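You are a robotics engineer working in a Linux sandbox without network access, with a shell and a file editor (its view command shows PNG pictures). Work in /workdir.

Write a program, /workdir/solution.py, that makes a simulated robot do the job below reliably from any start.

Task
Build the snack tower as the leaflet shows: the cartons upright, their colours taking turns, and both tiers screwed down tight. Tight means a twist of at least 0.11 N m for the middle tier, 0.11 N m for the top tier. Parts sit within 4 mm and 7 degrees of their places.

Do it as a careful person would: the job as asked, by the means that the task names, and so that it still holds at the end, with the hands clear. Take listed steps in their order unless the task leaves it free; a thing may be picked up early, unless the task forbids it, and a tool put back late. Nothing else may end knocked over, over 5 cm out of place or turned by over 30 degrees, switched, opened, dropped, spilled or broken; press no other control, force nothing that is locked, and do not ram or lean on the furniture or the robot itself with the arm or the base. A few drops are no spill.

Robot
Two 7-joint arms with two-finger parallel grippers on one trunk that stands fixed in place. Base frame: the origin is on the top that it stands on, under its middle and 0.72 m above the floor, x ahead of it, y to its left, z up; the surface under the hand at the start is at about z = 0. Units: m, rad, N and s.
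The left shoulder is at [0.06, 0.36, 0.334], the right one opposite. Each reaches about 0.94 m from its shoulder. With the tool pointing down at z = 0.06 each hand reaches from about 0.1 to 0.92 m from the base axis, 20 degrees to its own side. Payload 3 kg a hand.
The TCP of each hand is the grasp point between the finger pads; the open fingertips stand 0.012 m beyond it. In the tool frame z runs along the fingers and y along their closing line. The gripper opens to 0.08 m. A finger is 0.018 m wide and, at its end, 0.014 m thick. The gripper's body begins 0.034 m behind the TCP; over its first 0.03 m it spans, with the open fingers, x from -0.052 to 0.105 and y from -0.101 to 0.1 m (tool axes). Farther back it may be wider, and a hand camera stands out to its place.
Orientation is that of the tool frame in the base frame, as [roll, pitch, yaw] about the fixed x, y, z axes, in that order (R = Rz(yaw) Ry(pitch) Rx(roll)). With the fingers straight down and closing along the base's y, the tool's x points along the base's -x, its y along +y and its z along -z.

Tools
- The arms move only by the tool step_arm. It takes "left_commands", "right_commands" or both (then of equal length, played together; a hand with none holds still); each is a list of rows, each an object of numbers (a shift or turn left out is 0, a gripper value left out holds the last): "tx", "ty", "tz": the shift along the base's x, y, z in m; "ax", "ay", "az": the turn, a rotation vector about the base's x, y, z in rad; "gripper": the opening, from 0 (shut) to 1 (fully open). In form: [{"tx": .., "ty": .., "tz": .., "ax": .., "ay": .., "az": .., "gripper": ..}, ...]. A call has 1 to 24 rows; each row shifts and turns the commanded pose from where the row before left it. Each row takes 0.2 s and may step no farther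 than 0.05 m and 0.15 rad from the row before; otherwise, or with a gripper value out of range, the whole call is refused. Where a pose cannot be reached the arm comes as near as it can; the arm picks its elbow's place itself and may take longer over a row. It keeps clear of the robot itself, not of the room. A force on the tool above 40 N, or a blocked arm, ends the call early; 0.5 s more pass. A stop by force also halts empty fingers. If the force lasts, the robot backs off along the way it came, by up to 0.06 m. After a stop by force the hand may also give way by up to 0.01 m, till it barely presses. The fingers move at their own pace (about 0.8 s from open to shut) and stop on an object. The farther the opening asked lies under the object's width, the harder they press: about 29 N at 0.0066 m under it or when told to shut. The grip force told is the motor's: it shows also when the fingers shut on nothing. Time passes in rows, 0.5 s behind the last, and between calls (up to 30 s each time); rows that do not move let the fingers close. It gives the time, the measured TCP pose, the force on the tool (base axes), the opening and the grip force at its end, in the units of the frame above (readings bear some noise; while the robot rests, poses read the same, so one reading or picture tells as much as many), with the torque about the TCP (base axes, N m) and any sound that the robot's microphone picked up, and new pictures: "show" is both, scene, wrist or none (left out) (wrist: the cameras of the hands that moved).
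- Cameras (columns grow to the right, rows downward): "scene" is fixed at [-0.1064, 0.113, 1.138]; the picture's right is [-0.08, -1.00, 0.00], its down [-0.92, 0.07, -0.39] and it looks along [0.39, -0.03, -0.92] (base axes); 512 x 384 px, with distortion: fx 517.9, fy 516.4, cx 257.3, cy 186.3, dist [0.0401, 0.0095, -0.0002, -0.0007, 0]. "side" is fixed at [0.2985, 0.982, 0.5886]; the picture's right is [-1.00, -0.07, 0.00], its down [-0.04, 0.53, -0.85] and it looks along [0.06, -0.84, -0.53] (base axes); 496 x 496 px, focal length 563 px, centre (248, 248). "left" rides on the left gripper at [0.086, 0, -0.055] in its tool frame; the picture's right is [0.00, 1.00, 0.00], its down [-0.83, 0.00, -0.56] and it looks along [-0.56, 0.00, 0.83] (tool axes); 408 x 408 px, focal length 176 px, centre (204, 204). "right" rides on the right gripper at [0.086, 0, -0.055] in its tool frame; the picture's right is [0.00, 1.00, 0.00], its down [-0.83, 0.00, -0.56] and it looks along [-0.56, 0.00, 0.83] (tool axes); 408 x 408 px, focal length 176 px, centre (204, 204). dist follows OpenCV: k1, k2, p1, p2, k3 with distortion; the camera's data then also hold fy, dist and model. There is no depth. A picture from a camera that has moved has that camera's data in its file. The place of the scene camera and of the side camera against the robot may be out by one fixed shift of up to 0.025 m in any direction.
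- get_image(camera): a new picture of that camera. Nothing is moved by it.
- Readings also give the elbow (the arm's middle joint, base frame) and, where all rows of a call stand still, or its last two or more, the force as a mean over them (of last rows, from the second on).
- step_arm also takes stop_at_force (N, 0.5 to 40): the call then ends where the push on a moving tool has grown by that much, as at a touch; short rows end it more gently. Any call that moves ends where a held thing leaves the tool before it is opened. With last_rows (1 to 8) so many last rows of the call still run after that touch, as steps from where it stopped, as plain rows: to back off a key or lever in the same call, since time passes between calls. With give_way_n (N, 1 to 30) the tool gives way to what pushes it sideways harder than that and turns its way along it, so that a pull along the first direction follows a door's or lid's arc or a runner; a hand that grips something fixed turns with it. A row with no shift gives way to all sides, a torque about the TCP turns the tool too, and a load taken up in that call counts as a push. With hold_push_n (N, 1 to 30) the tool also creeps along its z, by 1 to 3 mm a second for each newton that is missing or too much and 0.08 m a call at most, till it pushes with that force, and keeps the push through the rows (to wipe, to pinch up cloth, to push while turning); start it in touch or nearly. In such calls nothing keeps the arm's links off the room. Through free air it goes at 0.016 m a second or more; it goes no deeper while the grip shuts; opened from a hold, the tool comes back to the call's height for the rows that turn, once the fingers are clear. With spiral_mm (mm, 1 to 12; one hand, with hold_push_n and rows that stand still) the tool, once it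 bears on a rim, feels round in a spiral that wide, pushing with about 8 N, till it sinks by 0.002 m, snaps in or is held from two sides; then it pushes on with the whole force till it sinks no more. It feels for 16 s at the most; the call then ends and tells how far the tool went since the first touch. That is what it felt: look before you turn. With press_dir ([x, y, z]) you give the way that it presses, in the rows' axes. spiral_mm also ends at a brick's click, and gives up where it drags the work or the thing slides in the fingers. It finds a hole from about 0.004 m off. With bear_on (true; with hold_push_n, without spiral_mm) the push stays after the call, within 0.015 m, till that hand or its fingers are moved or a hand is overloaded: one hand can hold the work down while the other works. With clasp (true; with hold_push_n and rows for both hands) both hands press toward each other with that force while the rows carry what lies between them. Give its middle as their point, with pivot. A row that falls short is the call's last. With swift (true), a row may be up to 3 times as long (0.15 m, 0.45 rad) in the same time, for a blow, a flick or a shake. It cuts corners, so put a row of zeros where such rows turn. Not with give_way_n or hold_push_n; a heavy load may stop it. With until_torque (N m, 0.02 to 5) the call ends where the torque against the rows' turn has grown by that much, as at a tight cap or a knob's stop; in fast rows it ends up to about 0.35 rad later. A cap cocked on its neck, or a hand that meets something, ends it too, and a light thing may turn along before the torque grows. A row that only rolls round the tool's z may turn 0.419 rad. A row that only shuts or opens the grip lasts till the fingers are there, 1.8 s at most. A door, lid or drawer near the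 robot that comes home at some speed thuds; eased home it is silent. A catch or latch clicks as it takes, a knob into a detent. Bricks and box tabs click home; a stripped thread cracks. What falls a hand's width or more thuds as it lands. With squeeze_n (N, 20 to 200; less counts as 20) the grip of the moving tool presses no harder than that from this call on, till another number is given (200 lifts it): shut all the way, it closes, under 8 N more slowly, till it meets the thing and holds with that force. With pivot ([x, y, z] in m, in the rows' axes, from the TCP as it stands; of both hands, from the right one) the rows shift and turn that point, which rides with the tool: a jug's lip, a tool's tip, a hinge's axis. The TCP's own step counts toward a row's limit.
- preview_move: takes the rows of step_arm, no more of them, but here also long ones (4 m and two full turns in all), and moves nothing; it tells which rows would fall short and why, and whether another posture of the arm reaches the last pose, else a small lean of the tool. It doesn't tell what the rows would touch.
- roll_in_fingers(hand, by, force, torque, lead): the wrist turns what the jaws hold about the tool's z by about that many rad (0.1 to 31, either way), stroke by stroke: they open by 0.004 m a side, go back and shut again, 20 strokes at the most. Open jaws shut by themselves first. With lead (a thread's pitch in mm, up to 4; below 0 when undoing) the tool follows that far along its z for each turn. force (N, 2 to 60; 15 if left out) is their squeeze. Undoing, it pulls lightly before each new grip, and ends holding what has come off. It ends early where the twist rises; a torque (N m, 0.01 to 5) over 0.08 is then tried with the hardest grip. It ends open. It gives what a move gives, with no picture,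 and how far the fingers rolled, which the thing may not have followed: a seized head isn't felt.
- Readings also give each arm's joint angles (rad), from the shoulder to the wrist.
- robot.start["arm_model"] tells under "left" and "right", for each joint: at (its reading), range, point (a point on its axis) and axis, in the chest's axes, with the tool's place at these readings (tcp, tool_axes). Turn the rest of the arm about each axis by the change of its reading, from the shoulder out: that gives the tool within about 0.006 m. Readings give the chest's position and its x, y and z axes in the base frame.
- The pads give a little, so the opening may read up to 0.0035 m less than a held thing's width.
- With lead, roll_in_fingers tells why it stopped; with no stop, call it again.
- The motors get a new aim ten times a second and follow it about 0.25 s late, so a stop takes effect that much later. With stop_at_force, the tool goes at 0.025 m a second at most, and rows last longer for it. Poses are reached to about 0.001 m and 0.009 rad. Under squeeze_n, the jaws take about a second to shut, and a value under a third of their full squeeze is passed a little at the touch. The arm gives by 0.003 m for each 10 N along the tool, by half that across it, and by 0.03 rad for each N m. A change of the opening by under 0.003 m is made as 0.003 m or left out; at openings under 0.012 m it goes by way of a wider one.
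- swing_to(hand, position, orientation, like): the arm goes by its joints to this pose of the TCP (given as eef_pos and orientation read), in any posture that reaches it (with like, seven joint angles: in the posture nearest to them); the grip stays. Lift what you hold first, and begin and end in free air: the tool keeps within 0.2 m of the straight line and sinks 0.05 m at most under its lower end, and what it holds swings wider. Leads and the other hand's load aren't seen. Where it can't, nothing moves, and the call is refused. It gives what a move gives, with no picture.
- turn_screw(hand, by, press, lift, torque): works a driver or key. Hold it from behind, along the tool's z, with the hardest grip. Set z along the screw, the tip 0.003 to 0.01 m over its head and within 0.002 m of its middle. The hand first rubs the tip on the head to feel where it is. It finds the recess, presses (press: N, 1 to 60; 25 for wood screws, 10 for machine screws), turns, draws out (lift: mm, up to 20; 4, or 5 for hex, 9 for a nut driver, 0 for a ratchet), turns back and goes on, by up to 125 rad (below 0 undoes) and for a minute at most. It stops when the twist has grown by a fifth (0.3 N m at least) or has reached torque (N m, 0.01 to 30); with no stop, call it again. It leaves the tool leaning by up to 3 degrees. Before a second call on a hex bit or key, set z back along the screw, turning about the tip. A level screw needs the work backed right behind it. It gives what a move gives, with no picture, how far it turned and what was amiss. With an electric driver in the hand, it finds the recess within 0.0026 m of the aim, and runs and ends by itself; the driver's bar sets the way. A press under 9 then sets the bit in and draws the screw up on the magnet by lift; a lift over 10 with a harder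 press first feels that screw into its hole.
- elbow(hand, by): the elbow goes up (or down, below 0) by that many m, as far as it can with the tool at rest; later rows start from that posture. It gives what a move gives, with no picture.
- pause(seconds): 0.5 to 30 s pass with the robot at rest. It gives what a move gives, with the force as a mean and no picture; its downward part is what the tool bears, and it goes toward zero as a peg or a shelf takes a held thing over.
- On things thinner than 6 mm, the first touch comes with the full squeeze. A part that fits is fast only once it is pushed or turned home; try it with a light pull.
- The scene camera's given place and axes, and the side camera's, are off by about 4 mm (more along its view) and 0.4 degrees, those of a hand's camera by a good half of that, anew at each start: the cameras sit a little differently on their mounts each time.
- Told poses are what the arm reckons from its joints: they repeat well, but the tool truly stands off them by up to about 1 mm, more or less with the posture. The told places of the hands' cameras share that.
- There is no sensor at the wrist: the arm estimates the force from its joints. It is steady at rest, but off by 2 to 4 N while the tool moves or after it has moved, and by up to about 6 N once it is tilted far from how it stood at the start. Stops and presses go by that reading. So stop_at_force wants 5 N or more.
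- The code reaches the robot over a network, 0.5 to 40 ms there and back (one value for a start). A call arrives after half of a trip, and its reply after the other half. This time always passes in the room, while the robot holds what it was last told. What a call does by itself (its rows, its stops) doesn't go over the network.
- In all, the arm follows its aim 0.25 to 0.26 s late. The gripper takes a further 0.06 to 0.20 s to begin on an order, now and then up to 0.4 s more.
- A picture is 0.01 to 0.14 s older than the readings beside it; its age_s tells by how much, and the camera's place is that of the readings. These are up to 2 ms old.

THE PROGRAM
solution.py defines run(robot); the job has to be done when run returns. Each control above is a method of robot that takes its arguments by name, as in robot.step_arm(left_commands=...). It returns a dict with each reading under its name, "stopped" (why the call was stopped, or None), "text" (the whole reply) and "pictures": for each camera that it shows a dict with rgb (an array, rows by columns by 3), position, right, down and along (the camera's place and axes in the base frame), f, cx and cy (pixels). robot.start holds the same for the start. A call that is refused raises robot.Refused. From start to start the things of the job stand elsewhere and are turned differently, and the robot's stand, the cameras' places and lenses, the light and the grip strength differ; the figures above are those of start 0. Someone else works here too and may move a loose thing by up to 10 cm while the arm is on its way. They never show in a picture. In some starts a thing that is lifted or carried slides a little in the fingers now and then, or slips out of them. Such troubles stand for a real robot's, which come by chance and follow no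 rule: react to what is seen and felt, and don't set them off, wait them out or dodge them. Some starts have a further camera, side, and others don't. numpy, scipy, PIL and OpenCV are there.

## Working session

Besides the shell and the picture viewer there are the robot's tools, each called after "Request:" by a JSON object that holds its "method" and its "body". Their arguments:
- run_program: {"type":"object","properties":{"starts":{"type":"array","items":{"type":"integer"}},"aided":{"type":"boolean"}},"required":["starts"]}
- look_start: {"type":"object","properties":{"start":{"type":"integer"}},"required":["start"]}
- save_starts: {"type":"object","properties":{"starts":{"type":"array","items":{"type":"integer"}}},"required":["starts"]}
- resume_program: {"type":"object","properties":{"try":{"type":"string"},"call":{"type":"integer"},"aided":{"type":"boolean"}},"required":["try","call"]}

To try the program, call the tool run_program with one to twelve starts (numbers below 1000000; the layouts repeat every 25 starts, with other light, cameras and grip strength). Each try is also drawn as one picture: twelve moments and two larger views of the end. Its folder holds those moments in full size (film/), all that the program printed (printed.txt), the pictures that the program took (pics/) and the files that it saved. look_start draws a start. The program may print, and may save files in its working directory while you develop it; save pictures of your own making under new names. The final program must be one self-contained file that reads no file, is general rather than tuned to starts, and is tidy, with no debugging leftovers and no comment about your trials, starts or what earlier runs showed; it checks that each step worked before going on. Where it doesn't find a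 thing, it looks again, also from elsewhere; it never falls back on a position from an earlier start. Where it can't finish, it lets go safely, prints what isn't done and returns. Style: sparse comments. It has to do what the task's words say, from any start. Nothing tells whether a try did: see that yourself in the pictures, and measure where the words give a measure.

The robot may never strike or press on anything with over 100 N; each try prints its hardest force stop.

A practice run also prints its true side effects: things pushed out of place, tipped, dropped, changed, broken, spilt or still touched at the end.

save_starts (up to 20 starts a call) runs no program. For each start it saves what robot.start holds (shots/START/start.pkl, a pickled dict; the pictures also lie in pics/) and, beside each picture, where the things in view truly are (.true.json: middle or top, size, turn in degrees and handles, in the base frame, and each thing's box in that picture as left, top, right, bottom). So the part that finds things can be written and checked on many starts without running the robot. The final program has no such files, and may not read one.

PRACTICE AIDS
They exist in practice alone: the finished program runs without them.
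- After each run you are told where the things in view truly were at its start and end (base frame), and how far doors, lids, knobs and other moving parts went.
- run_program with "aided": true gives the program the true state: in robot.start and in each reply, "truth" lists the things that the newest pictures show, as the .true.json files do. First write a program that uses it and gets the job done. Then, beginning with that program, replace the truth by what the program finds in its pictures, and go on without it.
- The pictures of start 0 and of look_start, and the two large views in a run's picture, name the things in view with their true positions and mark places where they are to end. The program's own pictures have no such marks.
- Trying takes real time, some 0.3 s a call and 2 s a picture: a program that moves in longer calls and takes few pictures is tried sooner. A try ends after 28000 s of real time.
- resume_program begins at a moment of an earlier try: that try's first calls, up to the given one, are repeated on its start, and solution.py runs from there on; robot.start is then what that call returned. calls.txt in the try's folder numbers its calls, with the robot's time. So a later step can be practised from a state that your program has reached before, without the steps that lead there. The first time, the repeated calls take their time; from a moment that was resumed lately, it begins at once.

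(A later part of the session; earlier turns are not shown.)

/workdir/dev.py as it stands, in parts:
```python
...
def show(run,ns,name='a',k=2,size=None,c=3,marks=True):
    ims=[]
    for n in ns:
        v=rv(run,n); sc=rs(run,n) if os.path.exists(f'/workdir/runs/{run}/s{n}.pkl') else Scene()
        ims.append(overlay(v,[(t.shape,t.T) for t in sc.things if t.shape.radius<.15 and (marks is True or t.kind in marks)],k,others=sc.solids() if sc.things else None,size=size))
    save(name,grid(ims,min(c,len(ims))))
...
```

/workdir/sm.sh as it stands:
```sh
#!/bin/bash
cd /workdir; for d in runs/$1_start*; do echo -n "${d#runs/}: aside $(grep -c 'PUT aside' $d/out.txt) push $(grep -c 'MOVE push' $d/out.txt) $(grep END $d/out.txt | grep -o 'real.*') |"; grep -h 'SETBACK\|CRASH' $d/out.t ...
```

```bash
cd /workdir && ./sm.sh 030 && grep 'MOVE\|PUT aside\|SETBACK\|PUT None' runs/030_start71/out.txt | cut -c1-150
```

```text
030_start35: aside 9 push 0 real 2195 cpu 90 | 1 it did not go in 1 stopped (right hand): the held t 3 things are not where they were 
030_start38: aside 6 push 0 real 2158 cpu 74 | 1 the fingers met something 8 things are not where they were 
030_start42: aside 4 push 0 real 2113 cpu 70 | 1 stopped (left hand): the held th 1 the stick did not go in 3 things are not where they were 
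030_start43: aside 6 push 0 real 1994 cpu 81 | 1 it did not go in 1 stopped (right hand): the held t 1 stopped in row 18 (left hand): t 1 things are not where they were 
030_start44: aside 1 push 0 real 1483 cpu 51 | 1 it did not go in 1 things are not where they were 
030_start45: aside 2 push 0 real 2344 cpu 74 | 2 it did not go in 19 the fingers met something 4 things are not where they were 
030_start48: aside 5 push 0 real 1685 cpu 65 | 1 it did not go in 1 things are not where they were 
030_start53: aside 10 push 0 real 2780 cpu 119 | 1 stopped in row 2 (left hand): th 16 things are not where they were 
030_start54: aside 9 push 0 real 2168 cpu 77 | 2 a swing fell short 3 it did not go in 5 things are not where they were 
030_start56: aside 8 push 0 real 2784 cpu 107 | 1 stopped (left hand): the held th 1 stopped in row 3 (right hand): t 1 the grasp missed 25 things are not where they were 
030_start59: aside 5 push 0 real 2031 cpu 71 | 3 it did not go in 5 things are not where they were 
030_start71: aside 9 push 0 real 4820 cpu 319 | 1 it did not go in 4 the fingers met something 2 the grasp missed 44 things are not where they were 1 raceback (most recent call last): 
MOVE seat red[0.418 0.487 0.052] lean 0 -> [0.335 0.016 0.064] lean 0 left cost 0.1 w48 tilt 10/10 [0.3s] real 63
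MOVE seat teal[0.325 0.289 0.052] lean 0 -> [0.367 0.067 0.064] lean 0 left cost 0.3 w22 tilt 20/20 [0.1s] real 110
MOVE seat teal[0.254 0.376 0.052] lean 0 -> [0.278 0.123 0.064] lean 0 right cost 0.7 w48 tilt 20/20 [0.1s] real 164
MOVE aside red[0.306 0.564 0.011] lean 90 -> [0.58  0.533 0.011] lean 90 left cost 4.0 w48 tilt 2/0 [0.4s] real 216
 PUT aside red[0.309 0.566 0.129] lean 95 -> [0.58  0.533 0.011] lean 90 left cost 3.6 w48 tilt 0 [0.1s]
MOVE seat red[0.581 0.533 0.011] lean 90 -> [0.339 0.121 0.064] lean 0 left cost 1.7 w48 tilt 40/50 [0.1s] real 267
SETBACK things are not where they were
SETBACK things are not where they were
MOVE aside red[0.145 0.454 0.024] lean 90 -> [0.48  0.533 0.024] lean 90 left cost 6.9 w22 tilt 10/10 [0.4s] real 417
 PUT aside red[0.168 0.477 0.127] lean 96 -> [0.48  0.533 0.024] lean 90 left cost 4.6 w22 tilt 10 [0.1s]
MOVE seat red[0.48  0.534 0.024] lean 90 -> [0.245 0.071 0.064] lean 0 left cost 1.4 w22 tilt 50/40 [0.1s] real 470
MOVE aside yellow[0.225 0.251 0.036] lean 0 -> [0.38  0.293 0.036] lean 0 right cost 1.1 w17 tilt 20/20 [0.6s] real 541
 PUT aside yellow[0.267 0.224 0.151] lean 2 -> [0.38  0.293 0.036] lean 0 right cost 1.0 w17 tilt 20 [0.1s]
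MOVE seat teal[0.197 0.34  0.016] lean 86 -> [0.274 0.017 0.064] lean 0 left cost 1.7 w48 tilt 46/40 [0.1s] real 594
MOVE seat hoop[ 0.467 -0.375  0.008] lean 0 -> [0.306 0.069 0.106] lean 0 right cost 0.3 w2 tilt 0/0 [0.2s] real 664
MOVE seat middle[ 0.276 -0.186  0.008] lean 0 -> [0.306 0.069 0.116] lean 0 left cost 0.1 w30 tilt 0/0 [0.0s] real 740
MOVE seat yellow[0.38  0.294 0.036] lean 1 -> [0.35  0.046 0.145] lean 0 left cost 0.3 w38 tilt 1/0 [0.3s] real 890
MOVE seat pink[0.339 0.43  0.036] lean 1 -> [0.329 0.111 0.145] lean 0 left cost 0.6 w38 tilt 10/10 [0.3s] real 940
MOVE seat yellow[0.299 0.219 0.036] lean 0 -> [0.264 0.091 0.145] lean 0 right cost 0.8 w17 tilt 10/10 [0.2s] real 1003
MOVE seat pink[0.269 0.44  0.036] lean 1 -> [0.285 0.027 0.145] lean 0 left cost 0.9 w38 tilt 29/30 [0.1s] real 1083
MOVE seat top[ 0.457 -0.143  0.009] lean 0 -> [0.307 0.069 0.182] lean 0 right cost 0.0 w40 tilt 0/0 [0.0s] real 1176
SETBACK it did not go in
MOVE aside lollipop[ 0.306 -0.308  0.018] lean 88 -> [ 0.43  -0.244  0.022] lean 82 left cost 4.8 w4 tilt 10/16 [0.7s] real 1355
SETBACK the grasp missed
MOVE aside lollipop[ 0.303 -0.305  0.019] lean 82 -> [ 0.403 -0.217  0.022] lean 82 right cost 4.9 w4 tilt 20/20 [0.8s] real 1380
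SETBACK the grasp missed
MOVE aside lollipop[ 0.304 -0.305  0.019] lean 82 -> [ 0.403 -0.217  0.022] lean 82 right cost 4.7 w4 tilt 20/20 [0.8s] real 1407
SETBACK things are not where they were
MOVE aside lollipop[ 0.298 -0.302  0.019] lean 87 -> [ 0.43  -0.244  0.022] lean 82 left cost 4.6 w4 tilt 20/25 [0.9s] real 1417
SETBACK things are not where they were
MOVE aside lollipop[ 0.297 -0.307  0.018] lean 76 -> [ 0.403 -0.217  0.022] lean 82 left cost 5.5 w4 tilt 10/16 [1.1s] real 1427
 PUT aside lollipop[ 0.318 -0.352  0.137] lean 76 -> [ 0.34  -0.167  0.022] lean 82 left cost 3.4 w4 tilt 21 [0.4s]
SETBACK things are not where they were
 PUT aside lollipop[ 0.384 -0.341  0.185] lean 76 -> [ 0.403 -0.237  0.022] lean 82 left cost 3.5 w4 tilt 21 [0.4s]
SETBACK things are not where they were
 PUT aside lollipop[ 0.256 -0.244  0.099] lean 99 -> [ 0.39  -0.184  0.022] lean 82 left cost 3.5 w4 tilt 16 [0.3s]
SETBACK things are not where they were
 PUT aside lollipop[ 0.256 -0.244  0.099] lean 99 -> [ 0.44  -0.227  0.022] lean 82 left cost 3.7 w4 tilt 16 [0.4s]
SETBACK things are not where they were
 PUT aside lollipop[ 0.256 -0.244  0.099] lean 99 -> [ 0.45  -0.264  0.022] lean 82 left cost 3.8 w4 tilt 16 [0.3s]
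SETBACK things are not where they were
 PUT aside lollipop[ 0.256 -0.244  0.1  ] lean 99 -> [ 0.44  -0.327  0.022] lean 82 left cost 3.8 w4 tilt 16 [0.4s]
MOVE seat lollipop[ 0.449 -0.335  0.019] lean 85 -> [0.319 0.076 0.266] lean 0 right cost 1.4 w21 tilt 10/76 [0.4s] real 2020
MOVE rake lollipop[0.319 0.076 0.258] lean 0 -> [ 0.19  -0.377  0.057] lean 33 left cost 3.3 w21 tilt 0/33 [4.5s] real 2138
MOVE aside lollipop[ 0.167 -0.424  0.013] lean 82 -> [ 0.37  -0.184  0.022] lean 82 left cost 5.6 w4 tilt 10/9 [0.8s] real 2333
SETBACK things are not where they were
MOVE aside lollipop[ 0.166 -0.425  0.012] lean 83 -> [ 0.403 -0.237  0.022] lean 82 right cost 6.2 w4 tilt 10/11 [0.7s] real 2397
SETBACK things are not where they were
MOVE aside lollipop[ 0.167 -0.424  0.011] lean 83 -> [ 0.37  -0.184  0.022] lean 82 left cost 6.6 w4 tilt 10/11 [0.7s] real 2465
SETBACK things are not where they were
MOVE aside lollipop[ 0.167 -0.424  0.011] lean 82 -> [ 0.403 -0.237  0.022] lean 82 right cost 7.5 w4 tilt 20/20 [0.8s] real 2532
SETBACK things are not where they were
MOVE aside lollipop[ 0.167 -0.424  0.011] lean 83 -> [ 0.38  -0.167  0.022] lean 82 left cost 7.5 w4 tilt 20/21 [0.8s] real 2597
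SETBACK things are not where they were
MOVE aside lollipop[ 0.168 -0.424  0.011] lean 82 -> [ 0.403 -0.237  0.022] lean 82 right cost 8.4 w4 tilt 10/10 [2.9s] real 2663
SETBACK things are not where they were
MOVE aside lollipop[ 0.167 -0.425  0.011] lean 83 -> [ 0.403 -0.237  0.022] lean 82 right cost 8.4 w4 tilt 10/10 [3.0s] real 2730
SETBACK things are not where they were
MOVE aside lollipop[ 0.168 -0.424  0.011] lean 82 -> [ 0.377 -0.177  0.022] lean 82 left cost 8.7 w4 tilt 20/20 [3.2s] real 2796
SETBACK things are not where they were
MOVE aside lollipop[ 0.167 -0.424  0.011] lean 82 -> [ 0.403 -0.237  0.022] lean 82 right cost 9.3 w4 tilt 20/20 [3.5s] real 2870
SETBACK things are not where they were
MOVE aside lollipop[ 0.167 -0.424  0.011] lean 83 -> [ 0.37  -0.184  0.022] lean 82 left cost 9.0 w4 tilt 10/10 [4.0s] real 2944
SETBACK things are not where they were
MOVE aside lollipop[ 0.168 -0.424  0.011] lean 82 -> [ 0.43  -0.264  0.022] lean 82 right cost 9.8 w4 tilt 10/10 [4.1s] real 3024
SETBACK things are not where they were
MOVE aside lollipop[ 0.167 -0.425  0.011] lean 83 -> [ 0.37  -0.184  0.022] lean 82 left cost 9.9 w4 tilt 10/11 [3.6s] real 3095
SETBACK things are not where they were
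MOVE aside lollipop[ 0.168 -0.424  0.011] lean 82 -> [ 0.403 -0.237  0.022] lean 82 right cost 10.6 w4 tilt 10/10 [3.8s] real 3169
SETBACK things are not where they were
MOVE aside lollipop[ 0.167 -0.424  0.011] lean 83 -> [ 0.43  -0.264  0.022] lean 82 right cost 10.8 w4 tilt 10/10 [4.0s] real 3242
SETBACK things are not where they were
MOVE aside lollipop[ 0.168 -0.424  0.011] lean 82 -> [ 0.38  -0.167  0.022] lean 82 left cost 11.3 w4 tilt 20/20 [3.8s] real 3304
SETBACK things are not where they were
MOVE aside lollipop[ 0.168 -0.424  0.011] lean 82 -> [ 0.403 -0.237  0.022] lean 82 right cost 11.3 w4 tilt 20/20 [3.7s] real 3376
SETBACK things are not where they were
MOVE aside lollipop[ 0.167 -0.425  0.011] lean 83 -> [ 0.37  -0.184  0.022] lean 82 left cost 11.5 w4 tilt 10/11 [4.2s] real 3445
SETBACK things are not where they were
MOVE aside lollipop[ 0.168 -0.424  0.011] lean 82 -> [ 0.403 -0.237  0.022] lean 82 right cost 12.3 w4 tilt 20/20 [4.3s] real 3520
SETBACK things are not where they were
MOVE aside lollipop[ 0.167 -0.425  0.012] lean 82 -> [ 0.43  -0.264  0.022] lean 82 right cost 12.4 w4 tilt 10/10 [4.0s] real 3588
SETBACK things are not where they were
MOVE aside lollipop[ 0.168 -0.424  0.011] lean 82 -> [ 0.377 -0.177  0.022] lean 82 left cost 12.7 w4 tilt 20/20 [4.5s] real 3648
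SETBACK things are not where they were
MOVE aside lollipop[ 0.168 -0.424  0.011] lean 82 -> [ 0.403 -0.237  0.022] lean 82 right cost 13.2 w4 tilt 10/10 [4.2s] real 3716
SETBACK things are not where they were
MOVE aside lollipop[ 0.167 -0.424  0.012] lean 82 -> [ 0.37  -0.184  0.022] lean 82 left cost 13.2 w4 tilt 10/10 [4.0s] real 3781
SETBACK things are not where they were
MOVE aside lollipop[ 0.167 -0.424  0.011] lean 83 -> [ 0.43  -0.264  0.022] lean 82 right cost 13.9 w4 tilt 10/10 [4.1s] real 3853
SETBACK things are not where they were
MOVE aside lollipop[ 0.167 -0.424  0.011] lean 83 -> [ 0.403 -0.237  0.022] lean 82 right cost 13.9 w4 tilt 20/21 [4.0s] real 3921
SETBACK things are not where they were
MOVE aside lollipop[ 0.168 -0.424  0.011] lean 82 -> [ 0.38  -0.167  0.022] lean 82 left cost 14.8 w4 tilt 20/20 [4.5s] real 3984
SETBACK things are not where they were
MOVE aside lollipop[ 0.167 -0.424  0.011] lean 83 -> [ 0.403 -0.237  0.022] lean 82 right cost 14.9 w4 tilt 10/11 [4.8s] real 4056
SETBACK things are not where they were
MOVE aside lollipop[ 0.167 -0.425  0.011] lean 83 -> [ 0.37  -0.184  0.022] lean 82 left cost 14.7 w4 tilt 10/11 [5.2s] real 4126
SETBACK things are not where they were
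MOVE aside lollipop[ 0.168 -0.424  0.011] lean 82 -> [ 0.43  -0.264  0.022] lean 82 right cost 15.5 w4 tilt 10/10 [4.6s] real 4199
SETBACK things are not where they were
MOVE aside lollipop[ 0.167 -0.425  0.011] lean 83 -> [ 0.37  -0.184  0.022] lean 82 left cost 15.5 w4 tilt 10/11 [5.3s] real 4270
SETBACK things are not where they were
MOVE aside lollipop[ 0.168 -0.424  0.011] lean 82 -> [ 0.403 -0.237  0.022] lean 82 right cost 16.4 w4 tilt 20/20 [4.8s] real 4348
SETBACK things are not where they were
MOVE aside lollipop[ 0.167 -0.425  0.011] lean 83 -> [ 0.43  -0.264  0.022] lean 82 right cost 16.2 w4 tilt 10/11 [5.2s] real 4416
SETBACK things are not where they were
MOVE aside lollipop[ 0.168 -0.424  0.011] lean 82 -> [ 0.37  -0.184  0.022] lean 82 left cost 16.8 w4 tilt 10/10 [5.5s] real 4483
SETBACK things are not where they were
MOVE aside lollipop[ 0.167 -0.424  0.011] lean 82 -> [ 0.403 -0.237  0.022] lean 82 right cost 17.2 w4 tilt 10/10 [5.2s] real 4567
SETBACK things are not where they were
MOVE aside lollipop[ 0.167 -0.425  0.012] lean 82 -> [ 0.43  -0.264  0.022] lean 82 right cost 17.5 w4 tilt 10/10 [5.7s] real 4641
SETBACK things are not where they were
MOVE seat lollipop[ 0.288 -0.342  0.021] lean 81 -> [0.307 0.056 0.266] lean 0 left cost 2.3 w21 tilt 30/53 [0.4s] real 4699
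SETBACK things are not where they were
MOVE seat lollipop[ 0.287 -0.344  0.019] lean 82 -> [0.307 0.056 0.266] lean 0 left cost 2.4 w21 tilt 50/33 [0.5s] real 4720
SETBACK the fingers met something
MOVE seat lollipop[ 0.287 -0.342  0.02 ] lean 82 -> [0.318 0.076 0.266] lean 0 right cost 2.6 w21 tilt 20/62 [0.4s] real 4744
SETBACK the fingers met something
MOVE seat lollipop[ 0.288 -0.342  0.018] lean 84 -> [0.318 0.076 0.266] lean 0 right cost 2.7 w21 tilt 50/34 [0.5s] real 4772
SETBACK the fingers met something
MOVE seat lollipop[ 0.288 -0.341  0.019] lean 82 -> [0.318 0.076 0.266] lean 0 right cost 3.1 w21 tilt 20/62 [0.5s] real 4793
SETBACK the fingers met something
```

```bash
cd /workdir && awk '/real 2333/{p=1} p' runs/030_start71/out.txt | grep -v '^   [0-9]' | head -48 | cut -c1-190
```

```text
MOVE aside lollipop[ 0.167 -0.424  0.013] lean 82 -> [ 0.37  -0.184  0.022] lean 82 left cost 5.6 w4 tilt 10/9 [0.8s] real 2333
  look v248 0.1s lollipop q0.86 d(-0.4 -0.9 -0.9|0.7 -1.2 0.0) err(-1.3 -1.0 1.4) tilt 82.9/82; DOUBT holder[ 0.28 -0.35  0.01]
SETBACK things are not where they were
  look v249 0.1s DOUBT holder[ 0.28 -0.35  0.01]
  look v250 0.0s DOUBT holder[ 0.28 -0.35  0.01]
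  look v251 0.1s DOUBT holder[ 0.28 -0.35  0.01]
 FOUND [0.1s] missing {'holder': 1}
  look v252 0.0s DOUBT holder[ 0.28 -0.35  0.01]
 FOUND [0.1s] missing {'holder': 1}
  look v253 0.1s DOUBT holder[ 0.28 -0.35  0.01]
 FOUND [0.2s] missing {'holder': 1}
  look v254 0.0s DOUBT holder[ 0.28 -0.35  0.01]
 FOUND [0.2s] missing {'holder': 1}
  look v255 0.0s DOUBT holder[ 0.28 -0.35  0.01]
 FOUND [0.2s] missing {'holder': 1}
  look v256 0.0s DOUBT holder[ 0.28 -0.35  0.01]
 FOUND [0.2s] missing {'holder': 1}
  look v257 0.0s DOUBT holder[ 0.28 -0.35  0.01]
 FOUND [0.2s] missing {'holder': 1}
MOVE aside lollipop[ 0.166 -0.425  0.012] lean 83 -> [ 0.403 -0.237  0.022] lean 82 right cost 6.2 w4 tilt 10/11 [0.7s] real 2397
  look v258 0.1s lollipop q0.83 d(0.9 0.8 -0.7|0.1 -0.1 0.1) err(-0.5 -0.2 0.8) tilt 83.0/82; DOUBT holder[ 0.28 -0.35  0.01]
SETBACK things are not where they were
  look v259 0.1s DOUBT holder[ 0.28 -0.35  0.01]
  look v260 0.1s DOUBT holder[ 0.28 -0.35  0.01]
  look v261 0.0s DOUBT holder[ 0.28 -0.35  0.01]
 FOUND [0.1s] missing {'holder': 1}
  look v262 0.1s DOUBT holder[ 0.28 -0.35  0.01]
 FOUND [0.1s] missing {'holder': 1}
  look v263 0.1s DOUBT holder[ 0.28 -0.35  0.01]
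 FOUND [0.2s] missing {'holder': 1}
  look v264 0.0s DOUBT holder[ 0.28 -0.35  0.01]
 FOUND [0.2s] missing {'holder': 1}
  look v265 0.0s DOUBT holder[ 0.28 -0.35  0.01]
 FOUND [0.2s] missing {'holder': 1}
  look v266 0.1s DOUBT holder[ 0.28 -0.35  0.01]
 FOUND [0.2s] missing {'holder': 1}
  look v267 0.0s DOUBT holder[ 0.28 -0.35  0.01]
 FOUND [0.2s] missing {'holder': 1}
MOVE aside lollipop[ 0.167 -0.424  0.011] lean 83 -> [ 0.37  -0.184  0.022] lean 82 left cost 6.6 w4 tilt 10/11 [0.7s] real 2465
  look v268 0.1s lollipop q0.87 d(0.3 0.3 -0.4|-0.3 0.6 0.5) err(-0.3 0.3 0.1) tilt 82.4/82; DOUBT holder[ 0.28 -0.35  0.01]
SETBACK things are not where they were
  look v269 0.1s DOUBT holder[ 0.28 -0.35  0.01]
  look v270 0.0s DOUBT holder[ 0.28 -0.35  0.01]
  look v271 0.1s DOUBT holder[ 0.28 -0.35  0.01]
 FOUND [0.2s] missing {'holder': 1}
  look v272 0.0s DOUBT holder[ 0.28 -0.35  0.01]
 FOUND [0.2s] missing {'holder': 1}
  look v273 0.0s DOUBT holder[ 0.28 -0.35  0.01]
```

```bash
cd /workdir && export OMP_NUM_THREADS=1 && python -c "
from dev import *
show('030_start71',[248,249,250,251,258,268],size=520)
"; cat src/s3_vision.py; grep -n "holder" src/*.py
```

```text
# ---------------------------------------------------------------- measuring in pictures

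# Weights on log red, green and blue whose sum is higher on a paint than beside it.
TONES = {'red': (2.4, -2.0, -0.4), 'teal': (-2.4, 1.6, 0.8), 'pink': (1.2, -3.6, 2.4), 'yellow': (0, 2.6, -2.4),
         'purple': (0, -3.0, 3.0), 'orange': (3.2, -2.4, -0.8), 'brown': (0, -3.0, 0), 'beige': (-0.4, 0, 3.6),
         'white': (0, 0, 2.6), 'wood': (4.0, 0, -3.0), 'paper': (1.5, 1.5, 0), 'plain': (0, 0, 0)}
BODY_ROW = 342
MOUNT = at(0.0856, 0, -0.0546) @ ry(-34.22 * DEG) @ rz(np.pi / 2)


def lookup(image, pixels):
    flat = pixels.reshape(-1, 2).astype(np.float32)
    padded = np.resize(flat, (-(-len(flat) // 512), 512, 2))
    values = cv2.remap(image, padded, None, cv2.INTER_LINEAR, borderMode=cv2.BORDER_CONSTANT)
    return values.reshape((-1,) + image.shape[2:])[:len(flat)].reshape(pixels.shape[:-1] + image.shape[2:])


class View:
    """A hand camera's picture, with what of the robot stood in its way."""

    def __init__(self, picture, blockers, skew=np.eye(4)):
        rgb = np.asarray(picture['rgb'], np.float32)
        pale = (np.ptp(rgb, axis=2) < 0.16 * rgb.max(2)) & (rgb.max(2) < 245)
        cast = rgb[pale].mean(0) if pale.sum() > 300 else np.ones(3, np.float32)
        self.rgb = rgb * np.clip(cast.mean() / cast, 0.95, 1.05)
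        told = at(*picture['position'])
        told[:3, :3] = Rotation.from_matrix(np.array([picture[k] for k in ('right', 'down', 'along')]).T).as_matrix()
        self.T, self.tool = told @ skew, told @ inv(MOUNT)
        self.f, self.centre = picture['f'], np.array([picture['cx'], picture['cy']]) - 0.5
        self.blockers, self.last_row = blockers, BODY_ROW

    def project(self, points):
        local = (points - pos(self.T)) @ axes(self.T)
        depth = np.maximum(local[..., 2], 1e-4)
        return local[..., :2] * (self.f / depth)[..., None] + self.centre, depth

    def shows(self, pixels, margin=3):
        return ((pixels > margin) & (pixels < np.array([self.rgb.shape[1] - 1, self.last_row]) - margin)).all(-1)


def open_edges(view, shape, T, others, most=160):
    """The edge samples of a posed shape that a view shows."""
    e, R, eye = shape.edges, axes(T).T, pos(view.T)
    p = apply(T, e['p'])
    facing_a, facing_b = dot(e['a'] @ R, unit(p - eye)), dot(e['b'] @ R, unit(p - eye))
    inner = (facing_a < -0.12) & (facing_b < -0.12)
    index = np.flatnonzero((inner | (facing_a * facing_b <= 0)) & view.shows(view.project(p)[0]))
    index = index[np.linspace(0, len(index) - 1, min(len(index), most)).astype(int)]
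    e, p, inner = e[index], p[index], inner[index]
    tangent = e['tangent'] @ R
    ray = p - eye - tangent * dot(p - eye, tangent)[:, None]
    normal = unit(cross(tangent, ray))
    normal[dot(normal, (e['a'] + e['b']) @ R) < 0] *= -1
    k = np.minimum(e['radius'] / np.maximum(norm(ray), 1e-6), 1)[:, None]
    normal = normal * np.sqrt(1 - k * k) - k * unit(ray)
    p = p + normal * e['radius'][:, None]
    pixel, depth = view.project(p)

    sight = unit(pos(T) - eye)
    others = join(others, view.blockers)
    others = others[norm(cross(pos(others['T']) - eye, sight)) < norm(others['half']) + others['grow'] + shape.radius]
    solids = join(moved(shape.solids, T), others)
    enter, leave = ray_spans(eye, p + normal * 0.0002 - eye, solids)
    hit = (enter < leave) & (leave > 0)
    hit[np.arange(len(e)), e['owner']] = False
    paint = shape.solids['paint'][e['owner']]
    behind = np.where(hit, enter, 9).argmin(1)
    alike = hit.any(1) & (solids['paint'][behind] == paint)
    clear = ~(hit & (enter < 1 - 0.002 / depth[:, None])).any(1) & view.shows(pixel) & (k[:, 0] < 0.9)
    flat = (normal @ axes(view.T))[:, :2]
    found = dict(index=index, p=p, normal=normal, pixel=pixel, across=unit(flat), paint=paint, rim=~inner,
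                 plain=inner | alike | (paint == 'plain'), gain=view.f / depth / np.maximum(norm(flat), 1e-6))
    return {name: value[clear] for name, value in found.items()}


def match_edges(view, e, window):
    """How many pixels outward of each sample the picture's edge lies, and how clear it is."""
    if not len(e['p']):
        return np.zeros(0), np.zeros(0)
    steps = np.arange(-np.ceil(window) - 2, np.ceil(window) + 2.1, 0.5)
    line = e['pixel'][:, None] + steps[:, None] * e['across'][:, None]
    beside = (e['across'][:, ::-1] * (0.7, -0.7))[:, None]
    strip = np.clip(np.stack([line - beside, line, line + beside]), 0, view.rgb.shape[1] - 1)
    rgb = lookup(view.rgb, strip).mean(0)
    logs = np.log(rgb + 10)
    jump = logs[:, :-6] - logs[:, 6:]
    slope = norm(rgb[:, 2:-4] - rgb[:, 4:-2])
    tone = np.array([TONES[paint] for paint in e['paint']])
    strength = np.tanh(np.where(e['plain'][:, None], 2.0 * norm(jump), dot(jump, tone[:, None])))
    before, here, after = slope[:, :-2], slope[:, 1:-1], slope[:, 2:]
    steps, strength = steps[4:-4], strength[:, 1:-1] * ((here >= before) & (here > after))
    strength = strength * (here > 0.7 * ndimage.maximum_filter1d(here * (strength > 0.2), 7, axis=1))
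    best = np.arange(len(rgb)), (strength * np.exp(-0.5 * (steps / window) ** 2)).argmax(1)
    bend = np.minimum(before[best] - 2 * here[best] + after[best], -1e-6)
    shift = steps[best[1]] + 0.25 * np.clip((before[best] - after[best]) / bend, -1, 1)
    return shift, np.clip((strength[best] - 0.15) / 0.45, 0, 1)


def spread_of(shift, spin):
    return np.diag(1 / np.concatenate([np.broadcast_to(shift, 3), np.broadcast_to(spin, 3)]) ** 2)


LOOSE = spread_of(0.02, 0.4)


def fit_pose(shape, T, views, others, windows=(4, 2.5, 1.5), prior=None, weight=LOOSE):
    """Moves a pose till the shape's edges lie on those in the views; also gives the share that do."""
    prior = T if prior is None else prior
    quality, n = 0.0, 6 + len(views)
    # One more unknown for each view: how much blur and shade swell the outline.
    stiffness = np.eye(n) / 0.2 ** 2
    stiffness[:6, :6] = weight
    for window in windows:
        rows = [(np.zeros((0, n)), [], [], [], [])]
        for view, column in zip(views, np.eye(len(views))):
            e = open_edges(view, shape, T, others, most=max(90, 420 // len(views)))
            shift, clear = match_edges(view, e, window)
            J = e['gain'][:, None] * np.hstack([e['normal'], cross(e['p'] - pos(T), e['normal'])])
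            trust = clear * np.where(e['plain'], 0.5, 1) * min(1, 50 / max(len(shift), 1)) / 0.5 ** 2
            rows.append((np.hstack([J, np.outer(e['rim'], column)]), shift, trust, clear, np.where(e['plain'], 0.25, 1)))
        J, shift, trust, clear, share = (np.concatenate(column) for column in zip(*rows))
        if len(shift) < 8:
            return T, 0.0
        pull, step = np.r_[offset(prior, T), np.zeros(len(views))], np.zeros(n)
        for scale in window * np.array([1.0, 0.6, 0.45, 0.35, 0.35]):
            w = trust / (1 + ((shift - J @ step) / scale) ** 2) ** 1.5
            step = np.linalg.solve(J.T @ (J * w[:, None]) + stiffness, J.T @ (w * shift) + stiffness @ pull)
        T = nudged(T, step[:6])
        quality = float((share * clear * np.exp(-0.5 * ((shift - J @ step) / 0.8) ** 2)).sum() / (share.sum() + 4))
    return T, quality


def outline_share(shape, T, view, others):
    """The share of a posed shape's outline, by its length in a view, that lies on edges of any colour."""
    e = open_edges(view, shape, T, others, 420)
    ends = view.project(e['p'] + 0.003 * shape.edges['tangent'][e['index']] @ axes(T).T)[0]
    length = norm(ends - e['pixel']) * np.where(e['plain'], 0.25, 1)
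    matches = [match_edges(view, {**e, 'plain': e['plain'] | plain}, 1.5) for plain in (False, True)]
    return length @ np.max([clear * np.exp(-0.5 * shift ** 2) for shift, clear in matches], 0) / (length.sum() + 100)


def camera_skew(pictures, width):
    """How a hand camera sits off its told place, from where it sees its own fingers."""
    views = [View(picture, join()) for picture in pictures]
    for view in views:
        view.T, view.last_row = MOUNT, view.rgb.shape[0]
    fingers = finger_shape(width, inv(MOUNT))
    e = open_edges(views[0], fingers, MOUNT, join())
    shifts = np.stack(mesh(*[np.arange(-0.009, 0.0091, 0.001)] * 3), 1)
    pixels = views[0].project(e['p'] + shifts[:, None])[0]
    tone = np.log(np.median([view.rgb[..., 2] for view in views], 0) + 10)
    steps = np.tanh(2 * (lookup(tone, pixels - 1.5 * e['across']) - lookup(tone, pixels + 1.5 * e['across'])))
    T = at(*shifts[steps.sum(1).argmax()]) @ MOUNT
    T, quality = fit_pose(fingers, T, views, join(), (2.5, 1.5, 1), MOUNT, spread_of(0.003, 0.0012))
    return inv(T) @ MOUNT if quality > 0.3 else np.eye(4)


def camera_twist(things, views):
    """The turn of a hand camera about its TCP, which the fingers can't show, that makes its views agree."""
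    H, g = np.eye(3) / 0.004 ** 2, np.zeros(3)
    for thing in things:
        others = join(*[other.solids for other in things if other is not thing])
        A, b = np.zeros((9, 9)), np.zeros(9)
        for view in views:
            e = open_edges(view, thing.shape, thing.T, others, 60)
            shift, clear = match_edges(view, e, 2)
            twist = -cross(e['p'] - pos(view.tool), e['normal']) @ axes(view.tool)
            J = e['gain'][:, None] * np.hstack([e['normal'], cross(e['p'] - pos(thing.T), e['normal']), twist])
            w = 2 * clear / (1 + shift ** 2) ** 1.5
            A, b = A + J.T @ (J * w[:, None]), b + J.T @ (w * shift)
        K = A[6:, :6] @ inv(A[:6, :6] + LOOSE)
        H, g = H + A[6:, 6:] - K @ A[:6, 6:], g + b[6:] - K @ b[:6]
    return nudged(np.eye(4), np.r_[0, 0, 0, np.linalg.solve(H, g)])
src/s2_models.py:132:SHAPES['holder'] = Shape(box(at(z=0.01), (0.0237, 0.14, 0.02), 'plain'),
src/s4_find.py:156:    if kind == 'holder':
src/s7_scene.py:5:COUNTS = {'base': 1, 'hoop': 1, 'middle': 1, 'top': 1, 'holder': 1, 'parts board': 1, 'carton board': 1,
```

View /workdir/v/a.png

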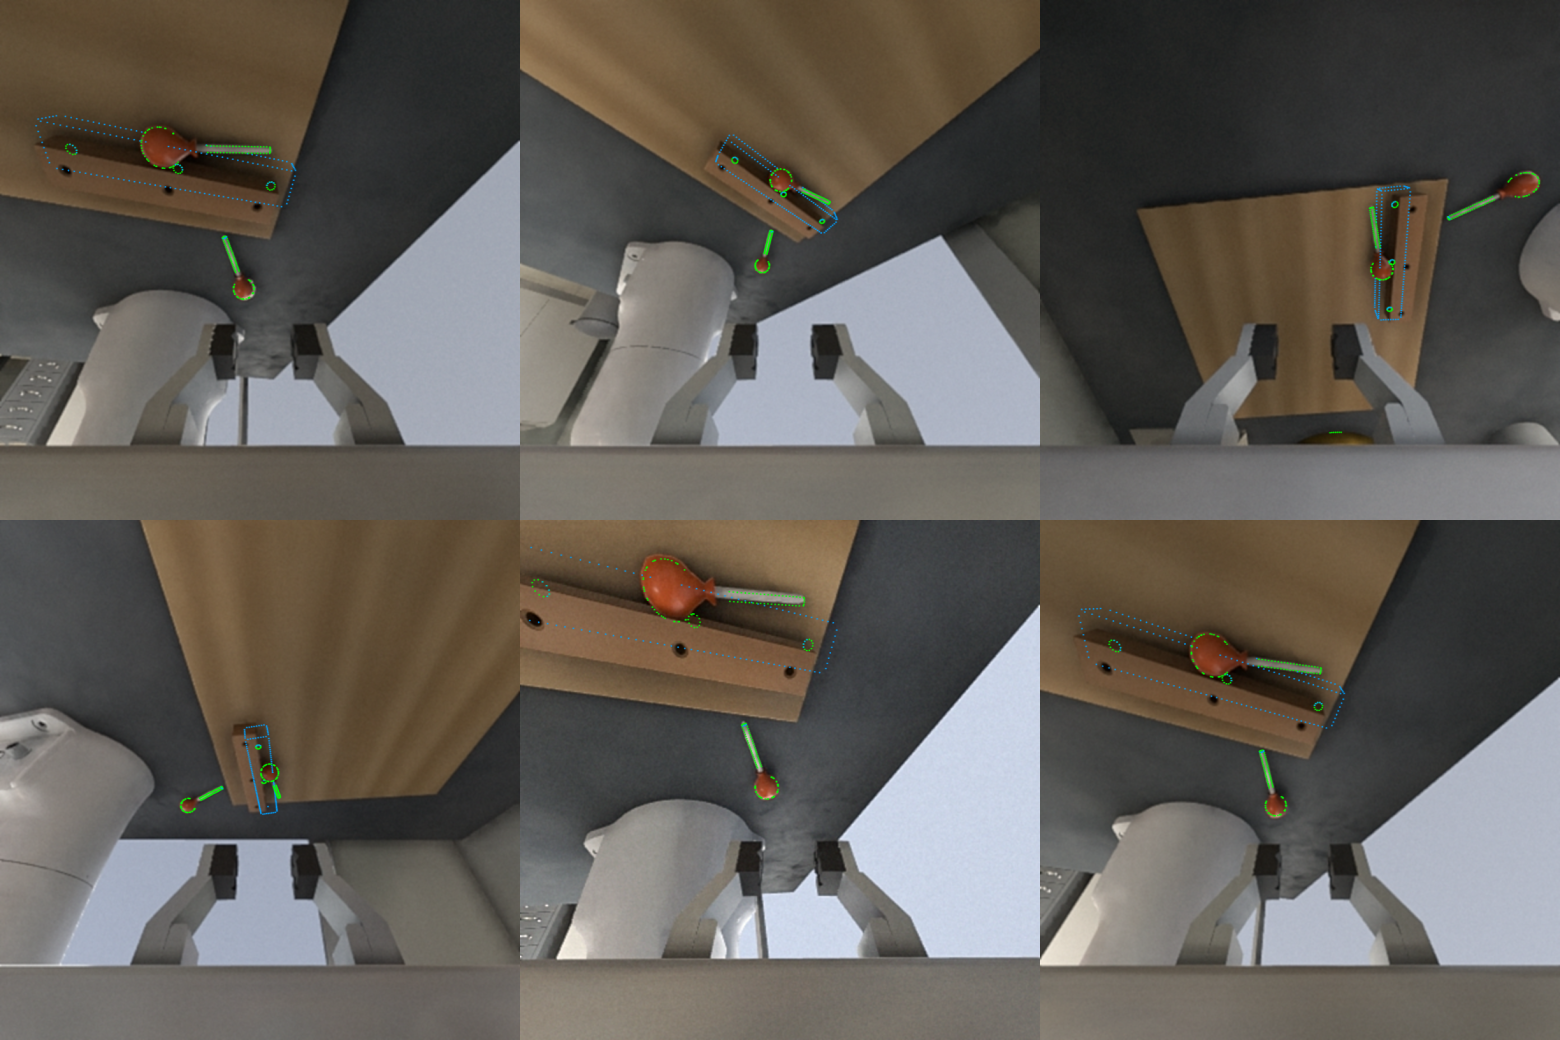

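```bash
cd /workdir && awk '/real 1355/{p=1} p' runs/030_start71/out.txt | head -75 | cut -c1-200; sed -n 140,185p src/s4_find.py
```

```text
MOVE aside lollipop[ 0.306 -0.308  0.018] lean 88 -> [ 0.43  -0.244  0.022] lean 82 left cost 4.8 w4 tilt 10/16 [0.7s] real 1355
   485 786.5 swin r dq 0.01 e(0.7 0.7 0.1) q[-0.  -0.6  0.   1.8  0.   1.6 -1.8] z686.3 w49.3 
   486 788.4 swin l dq 0.08 e(-0.2 -0.8 -0.4) q[ 0.4 -0.   0.2  1.9 -0.1  1.1 -2.5] z452.2 w47.2 
   487 790.1 swin l dq 0.02 e(0.2 -0.5 0.0) q[ 0.9  0.6  0.3  1.9 -0.3  0.5 -3.3] z132.2 w47.2 
   488 791.6 step l n1 g20.4 e(0.0 0.3 -0.4|-0.5 0.1 0.0) F[-0.9, 1.5, 1.5] Tz 0.1 z131.8 w20.2 
  look v142 0.1s lollipop q0.80 d(-3.2 2.7 0.4|-5.2 -0.8 -0.5) err(-2.6 -1.5 0.3) tilt 82.9/82;
   490 795.9 step l n18 by(-3.2 3.1 -89.3|0.4 0.4 -0.7) e(-1.0 0.1 -0.6|0.2 -0.1 0.2) F[-0.4, 1.3, 0.9] Tz 0.24 z41.9 w20.2 
  look v143 0.1s lollipop q0.78 d(0.1 0.4 0.1|-1.0 -0.1 0.2) err(-2.6 -1.2 0.0) tilt 82.0/82;
   492 798.1 step l n8 by(1.5 -2.5 -13.8|-0.1 0.2 0.0) e(0.0 0.5 0.1|0.1 -0.2 -0.0) F[0.0, 1.5, -0.5] Tz 0.12 z28.2 w20.2 
   493 799.2 step l n1 g0.0 e(-0.1 0.3 0.1|-0.2 0.5 -0.4) F[-0.4, 2.1, 0.0] Tz 0.06 z28.3 w0.0 
   494 800.3 step l n1 g20.4 e(0.0 0.0 -0.1|0.0 0.0 0.0) F[-0.5, 2.2, 0.1] Tz 0.06 z28.2 w20.2 
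   495 801.2 step l n2 by(-0.2 2.6 14.8|0.0 0.0 0.0) e(-0.0 -0.6 0.6|-0.1 -0.0 0.0) F[0.0, 1.4, -0.2] Tz 0.08 z43.6 w20.2 
   496 802.2 swin l dq 0.01 e(0.5 0.9 -0.3) q[ 0.9  0.6  0.3  1.9 -0.3  0.5 -3.3] z132.0 w20.2 
SETBACK the grasp missed
   497 803.6 swin l dq 0.00 e(0.2 -0.5 0.1) q[ 0.6  0.4  0.6  2.  -0.3  0.7 -3.3] z200.2 w20.2 
  look v144 0.1s
MOVE aside lollipop[ 0.303 -0.305  0.019] lean 82 -> [ 0.403 -0.217  0.022] lean 82 right cost 4.9 w4 tilt 20/20 [0.8s] real 1380
   499 806.3 swin l dq 0.03 e(0.6 0.1 0.0) q[ 0.2 -0.1  0.3  1.9 -0.2  1.1 -2.6] z458.1 w20.2 
   500 808.8 swin l dq 0.02 e(-0.3 -0.5 0.3) q[-0.  -0.6  0.   1.8  0.   1.6 -1.8] z685.8 w20.2 
   501 812.0 swin r dq 0.03 e(0.6 -0.1 0.2) q[-0.  -0.2  0.6  2.9 -0.2  0.9 -0.5] z128.5 w49.3 
   502 813.5 step r n1 g19.3 e(0.1 0.0 0.0|0.0 0.0 0.0) F[0.3, -1.5, 0.8] Tz 0.03 z128.5 w19.1 
  look v145 0.1s lollipop q0.73 d(0.3 -0.4 0.0|0.4 0.1 -0.0) err(-2.3 -1.5 0.2) tilt 82.4/82;
   504 815.3 swin r dq 0.01 e(-0.0 0.5 0.2) q[-0.4  0.2  0.8  2.9 -0.9  0.5 -0. ] z39.4 w19.1 
  look v146 0.1s lollipop q0.69 d(0.4 0.8 0.5|0.1 -0.0 -0.2) err(-1.8 -0.7 0.8) tilt 82.5/82;
   506 817.6 step r n8 by(-1.1 -4.4 -13.7|0.2 0.1 -0.5) e(0.0 -0.5 -0.8|0.4 0.2 -0.0) F[-1.8, -0.9, 1.5] Tz 0.39 z24.9 w19.1 
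   507 819.3 step r n1 g0.0 e(1.4 0.6 4.6|-0.1 0.0 -0.5) F[-0.6, 1.1, 6.2] Tz 0.09 z29.5 w0.0 STOP  row 1 (right hand): the force on the tool passed its limit 
   508 820.8 step r n1 g19.3 e(-0.1 0.0 0.2|0.0 0.0 0.0) F[-1.1, 1.2, 1.9] Tz 0.09 z29.7 w19.1 
   509 821.7 step r n2 by(1.7 4.8 14.1|0.0 0.0 0.0) e(0.4 0.4 -0.5|0.0 0.0 0.0) F[-0.8, 0.4, 1.1] Tz 0.04 z43.3 w19.1 
   510 823.3 swin r dq 0.03 e(0.1 0.6 -0.1) q[-0.1 -0.2  0.7  2.9 -0.2  0.9 -0.5] z128.3 w19.1 
SETBACK the grasp missed
   511 825.1 swin r dq 0.01 e(0.6 0.1 -0.1) q[ 0.1 -0.4  0.   2.8  0.   0.9  0.1] z201.0 w19.1 
  look v147 0.1s
MOVE aside lollipop[ 0.304 -0.305  0.019] lean 82 -> [ 0.403 -0.217  0.022] lean 82 right cost 4.7 w4 tilt 20/20 [0.8s] real 1407
   513 831.5 swin r dq 0.08 e(-0.1 -0.1 0.2) q[ 0.2 -0.2  0.4  2.9 -0.4  0.9 -3.5] z129.0 w19.1 
   514 832.5 step r n1 g29.2 e(0.1 0.0 0.0|-0.3 0.1 -0.1) F[-0.1, 0.2, 1.7] Tz 0.18 z129.0 w29.2 
  look v148 0.1s lollipop q0.70 d(-5.7 2.9 -0.7|4.7 -1.0 -11.6) err(0.1 2.5 2.3) tilt 87.1/82;
SETBACK things are not where they were
MOVE aside lollipop[ 0.298 -0.302  0.019] lean 87 -> [ 0.43  -0.244  0.022] lean 82 left cost 4.6 w4 tilt 20/25 [0.9s] real 1417
   516 836.4 swin r dq 0.02 e(0.2 -0.6 0.1) q[-0.  -0.6  0.   1.8  0.   1.6 -1.8] z686.3 w29.2 
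   517 838.1 swin l dq 0.03 e(-0.7 -1.3 0.2) q[ 0.4 -0.   0.2  1.9  0.   1.  -1.2] z447.0 w20.2 
   518 839.8 swin l dq 0.01 e(-0.2 -1.0 0.1) q[ 0.9  0.6  0.3  2.   0.   0.3 -0.6] z131.3 w20.2 
  look v149 0.1s lollipop q0.69 d(-1.6 -5.0 -0.3|-11.2 0.8 1.7) err(-2.4 -3.3 -3.4) tilt 75.8/82;
SETBACK things are not where they were
MOVE aside lollipop[ 0.297 -0.307  0.018] lean 76 -> [ 0.403 -0.217  0.022] lean 82 left cost 5.5 w4 tilt 10/16 [1.1s] real 1427
   520 842.7 swin l dq 0.02 e(0.1 -0.8 -0.2) q[ 1.1  0.7  0.1  1.5 -0.2  1.  -0.6] z127.8 w20.2 
   521 844.7 step l n1 g17.3 e(0.2 0.8 0.0|0.5 -0.2 0.0) F[-0.4, 1.5, -2.6] Tz 0.04 z127.8 w16.9 
  look v150 0.1s lollipop q0.71 d(-0.1 -0.0 0.2|-0.6 0.0 -0.1) err(-2.4 -3.4 -3.5) tilt 75.2/82;
   523 848.9 step l n18 by(-0.5 0.2 -89.9|-0.2 0.1 -0.1) e(0.4 -0.3 0.4|-0.3 0.0 0.1) F[0.2, 2.2, 0.5] Tz 0.21 z38.3 w16.9 
  look v151 0.1s lollipop q0.69 d(0.1 0.2 0.1|3.3 -0.2 -0.1) err(-2.3 -2.9 -1.8) tilt 78.5/82;
   525 851.2 step l n8 by(0.9 2.9 -15.0|0.2 -0.1 -0.2) e(0.4 -0.1 -0.1|-0.3 0.1 -0.3) F[-0.5, 1.5, -0.8] Tz 0.15 z23.2 w16.9 
   526 852.5 step l n1 g0.0 e(-1.0 0.2 -0.1|0.5 -0.2 0.2) F[-0.1, 2.0, -1.8] Tz 0.05 z23.1 w3.2 
   527 853.6 step l n3 by(0.0 0.0 26.0|0.0 0.0 0.0) e(-0.2 0.1 0.0|0.0 0.0 0.0) F[-1.2, 1.5, -2.1] Tz -0.05 z49.1 w3.2 
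   528 854.6 swin l dq 0.01 e(-0.1 0.3 0.1) q[ 1.1  0.7  0.1  1.6 -0.2  1.  -0.6] z139.1 w3.2 
  look v152 0.1s hold q0.69 (0.2 0.0 -0.2|0.0 0.0 0.0) err(-1.2 -5.1 -3.8) tilt 75.6/82; DOUBT holder[ 0.28 -0.35  0.01] DOUBT lollipop[ 0.31 -0.34  0.02]
   530 856.3 swin l dq 0.01 e(-0.1 -0.2 -0.0) q[ 1.   0.7  0.3  1.5  0.1  0.9 -1.2] z196.6 w3.2 
  look v153 0.1s hold q0.69 (0.2 0.0 -0.2|0.0 0.0 0.0) err(-3.3 -5.4 -1.3) tilt 52.9/57; DOUBT holder[ 0.28 -0.35  0.01] DOUBT lollipop[ 0.31 -0.34  0.02]
   532 860.3 swin l dq 0.01 e(-0.2 -0.5 -0.4) q[1.1 0.5 0.1 1.7 0.1 0.9 1.1] z169.7 w3.2 
  look v154 0.1s hold q0.69 (0.2 0.0 -0.2|0.0 0.0 0.0) err(1.1 1.7 -3.3) tilt 76.1/82; DOUBT holder[ 0.28 -0.35  0.01] DOUBT lollipop[ 0.31 -0.34  0.02]
   534 867.2 swin l dq 0.03 e(0.4 -0.1 -0.4) q[ 0.7  1.   0.6  1.1 -0.5  1.  -3.4] z169.5 w3.2 
  look v155 0.1s hold q0.69 (0.2 0.0 -0.2|0.0 0.0 0.0) err(-3.9 2.0 -2.6) tilt 75.7/82; DOUBT holder[ 0.28 -0.35  0.01] DOUBT lollipop[ 0.31 -0.34  0.02]
 FOUND [0.5s] lollipop[ 0.29 -0.34  0.02] q0.71 missing {'holder': 1}
   536 869.5 swin l dq 0.01 e(0.1 -0.1 -0.5) q[ 1.   1.   0.1  0.8 -0.   1.5 -2.9] z176.3 w3.2 
  look v156 0.1s hold q0.69 (0.2 0.0 -0.2|0.0 0.0 0.0) err(-6.4 -0.1 -1.7) tilt 53.2/57; DOUBT holder[ 0.28 -0.35  0.01]
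 FOUND [0.2s] missing {'holder': 1}
   538 873.9 swin l dq 0.02 e(0.5 -0.2 -0.5) q[ 1.   0.4  0.2  2.1  0.   0.5 -0.4] z176.4 w3.2 
  look v157 0.1s hold q0.69 (0.2 0.0 -0.2|0.0 0.0 0.0) err(0.4 -5.3 -1.6) tilt 53.3/57; DOUBT holder[ 0.28 -0.35  0.01]
 FOUND [0.2s] missing {'holder': 1}
   540 877.6 swin l dq 0.04 e(-0.6 -0.2 -0.0) q[1.1 1.1 0.2 0.9 0.4 1.4 1.1] z136.0 w3.2 
  look v158 0.1s hold q0.69 (0.2 0.0 -0.2|0.0 0.0 0.0) err(-0.6 1.2 -4.0) tilt 99.3/107; DOUBT holder[ 0.28 -0.35  0.01]
 FOUND [0.2s] missing {'holder': 1}
   542 880.2 swin l dq 0.02 e(-0.0 0.3 0.2) q[ 1.2  0.6 -0.3  1.7 -0.1  0.9  1.8] z176.8 w3.2 
  look v159 0.1s hold q0.69 (0.2 0.0 -0.2|0.0 0.0 0.0) err(0.0 3.1 -2.2) tilt 53.0/57; DOUBT holder[ 0.28 -0.35  0.01]
 FOUND [0.3s] missing {'holder': 1}
   544 882.8 swin l dq 0.02 e(0.2 0.4 0.1) q[1.1 1.  0.2 0.9 0.  1.3 1.1] z189.0 w3.2 
  look v160 0.1s hold q0.69 (0.2 0.0 -0.2|0.0 0.0 0.0) err(1.2 1.6 -3.3) tilt 75.9/82; DOUBT holder[ 0.28 -0.35  0.01]
    thing = Thing(kind, T, views=best_views(views, pos(T), 5))
    for windows in ((4, 2.5), (2.5, 1.5, 1.5)):
        thing = best_fit(kind, [with_best_heading(thing)], views, others, windows, weight)
    return thing


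def find_round(kind, views, others):
    found, standing = [], others[others['T'][:, 2, 3] > 0.6 * BOARD]
    for T in outline_matches(kind, views, standing, 0 if kind == 'base' else BOARD, [0], range(24 if kind == 'hoop' else 1)):
        found.append(fit_round(kind, T, views, others, LEVEL if kind == 'base' else NEARLY_LEVEL))
        if found[-1].quality > 0.6:
            break
    return max(found, key=lambda thing: thing.quality)


def find_straight(kind, views, others):
    if kind == 'holder':
        poses = outline_matches(kind, views, others, BOARD, np.arange(-30, 31, 2) * DEG, (1, 2, 3), 8)
        return best_fit(kind, poses, views, others, weight=LEVEL)
    if kind == 'side table':
        poses = outline_matches(kind, views, others, 0, [0], least=(0.25, 0.45))
    else:
        poses = outline_matches(kind, views, others, 0, np.arange(-21, 22, 1.5) * DEG)
    return best_fit(kind, poses, views, others, (9, 5, 2.5), LEVEL)


def paint_masks(view, strictness=1.0):
    hue, saturation, value = cv2.split(cv2.cvtColor(view.rgb, cv2.COLOR_RGB2HSV))
    vivid = value * saturation > 20 * strictness ** 2
    return {paint: vivid & ((hue - low) % 360 < high - low) & (saturation > least * strictness)
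            for paint, (low, high, least) in HUES.items()}


def filled(mask, outline=lambda contour: contour):
    mask = cv2.morphologyEx(np.uint8(mask), cv2.MORPH_CLOSE, np.ones((5, 5)))
    for contour in cv2.findContours(mask, cv2.RETR_EXTERNAL, cv2.CHAIN_APPROX_SIMPLE)[0]:
        cv2.fillPoly(mask, [outline(contour)], 1)
    return mask


def paint_volume(paint, views, others, height):
    """On a grid over the table: positive where all views show this paint, negative where one looks through."""
    heights = np.arange(0, height, CELL)
    images, rough = [], 0
    for view in views:
        masks, new = paint_masks(view), ~cover(view, grown(others[others['paint'] == paint], 0.002))
```

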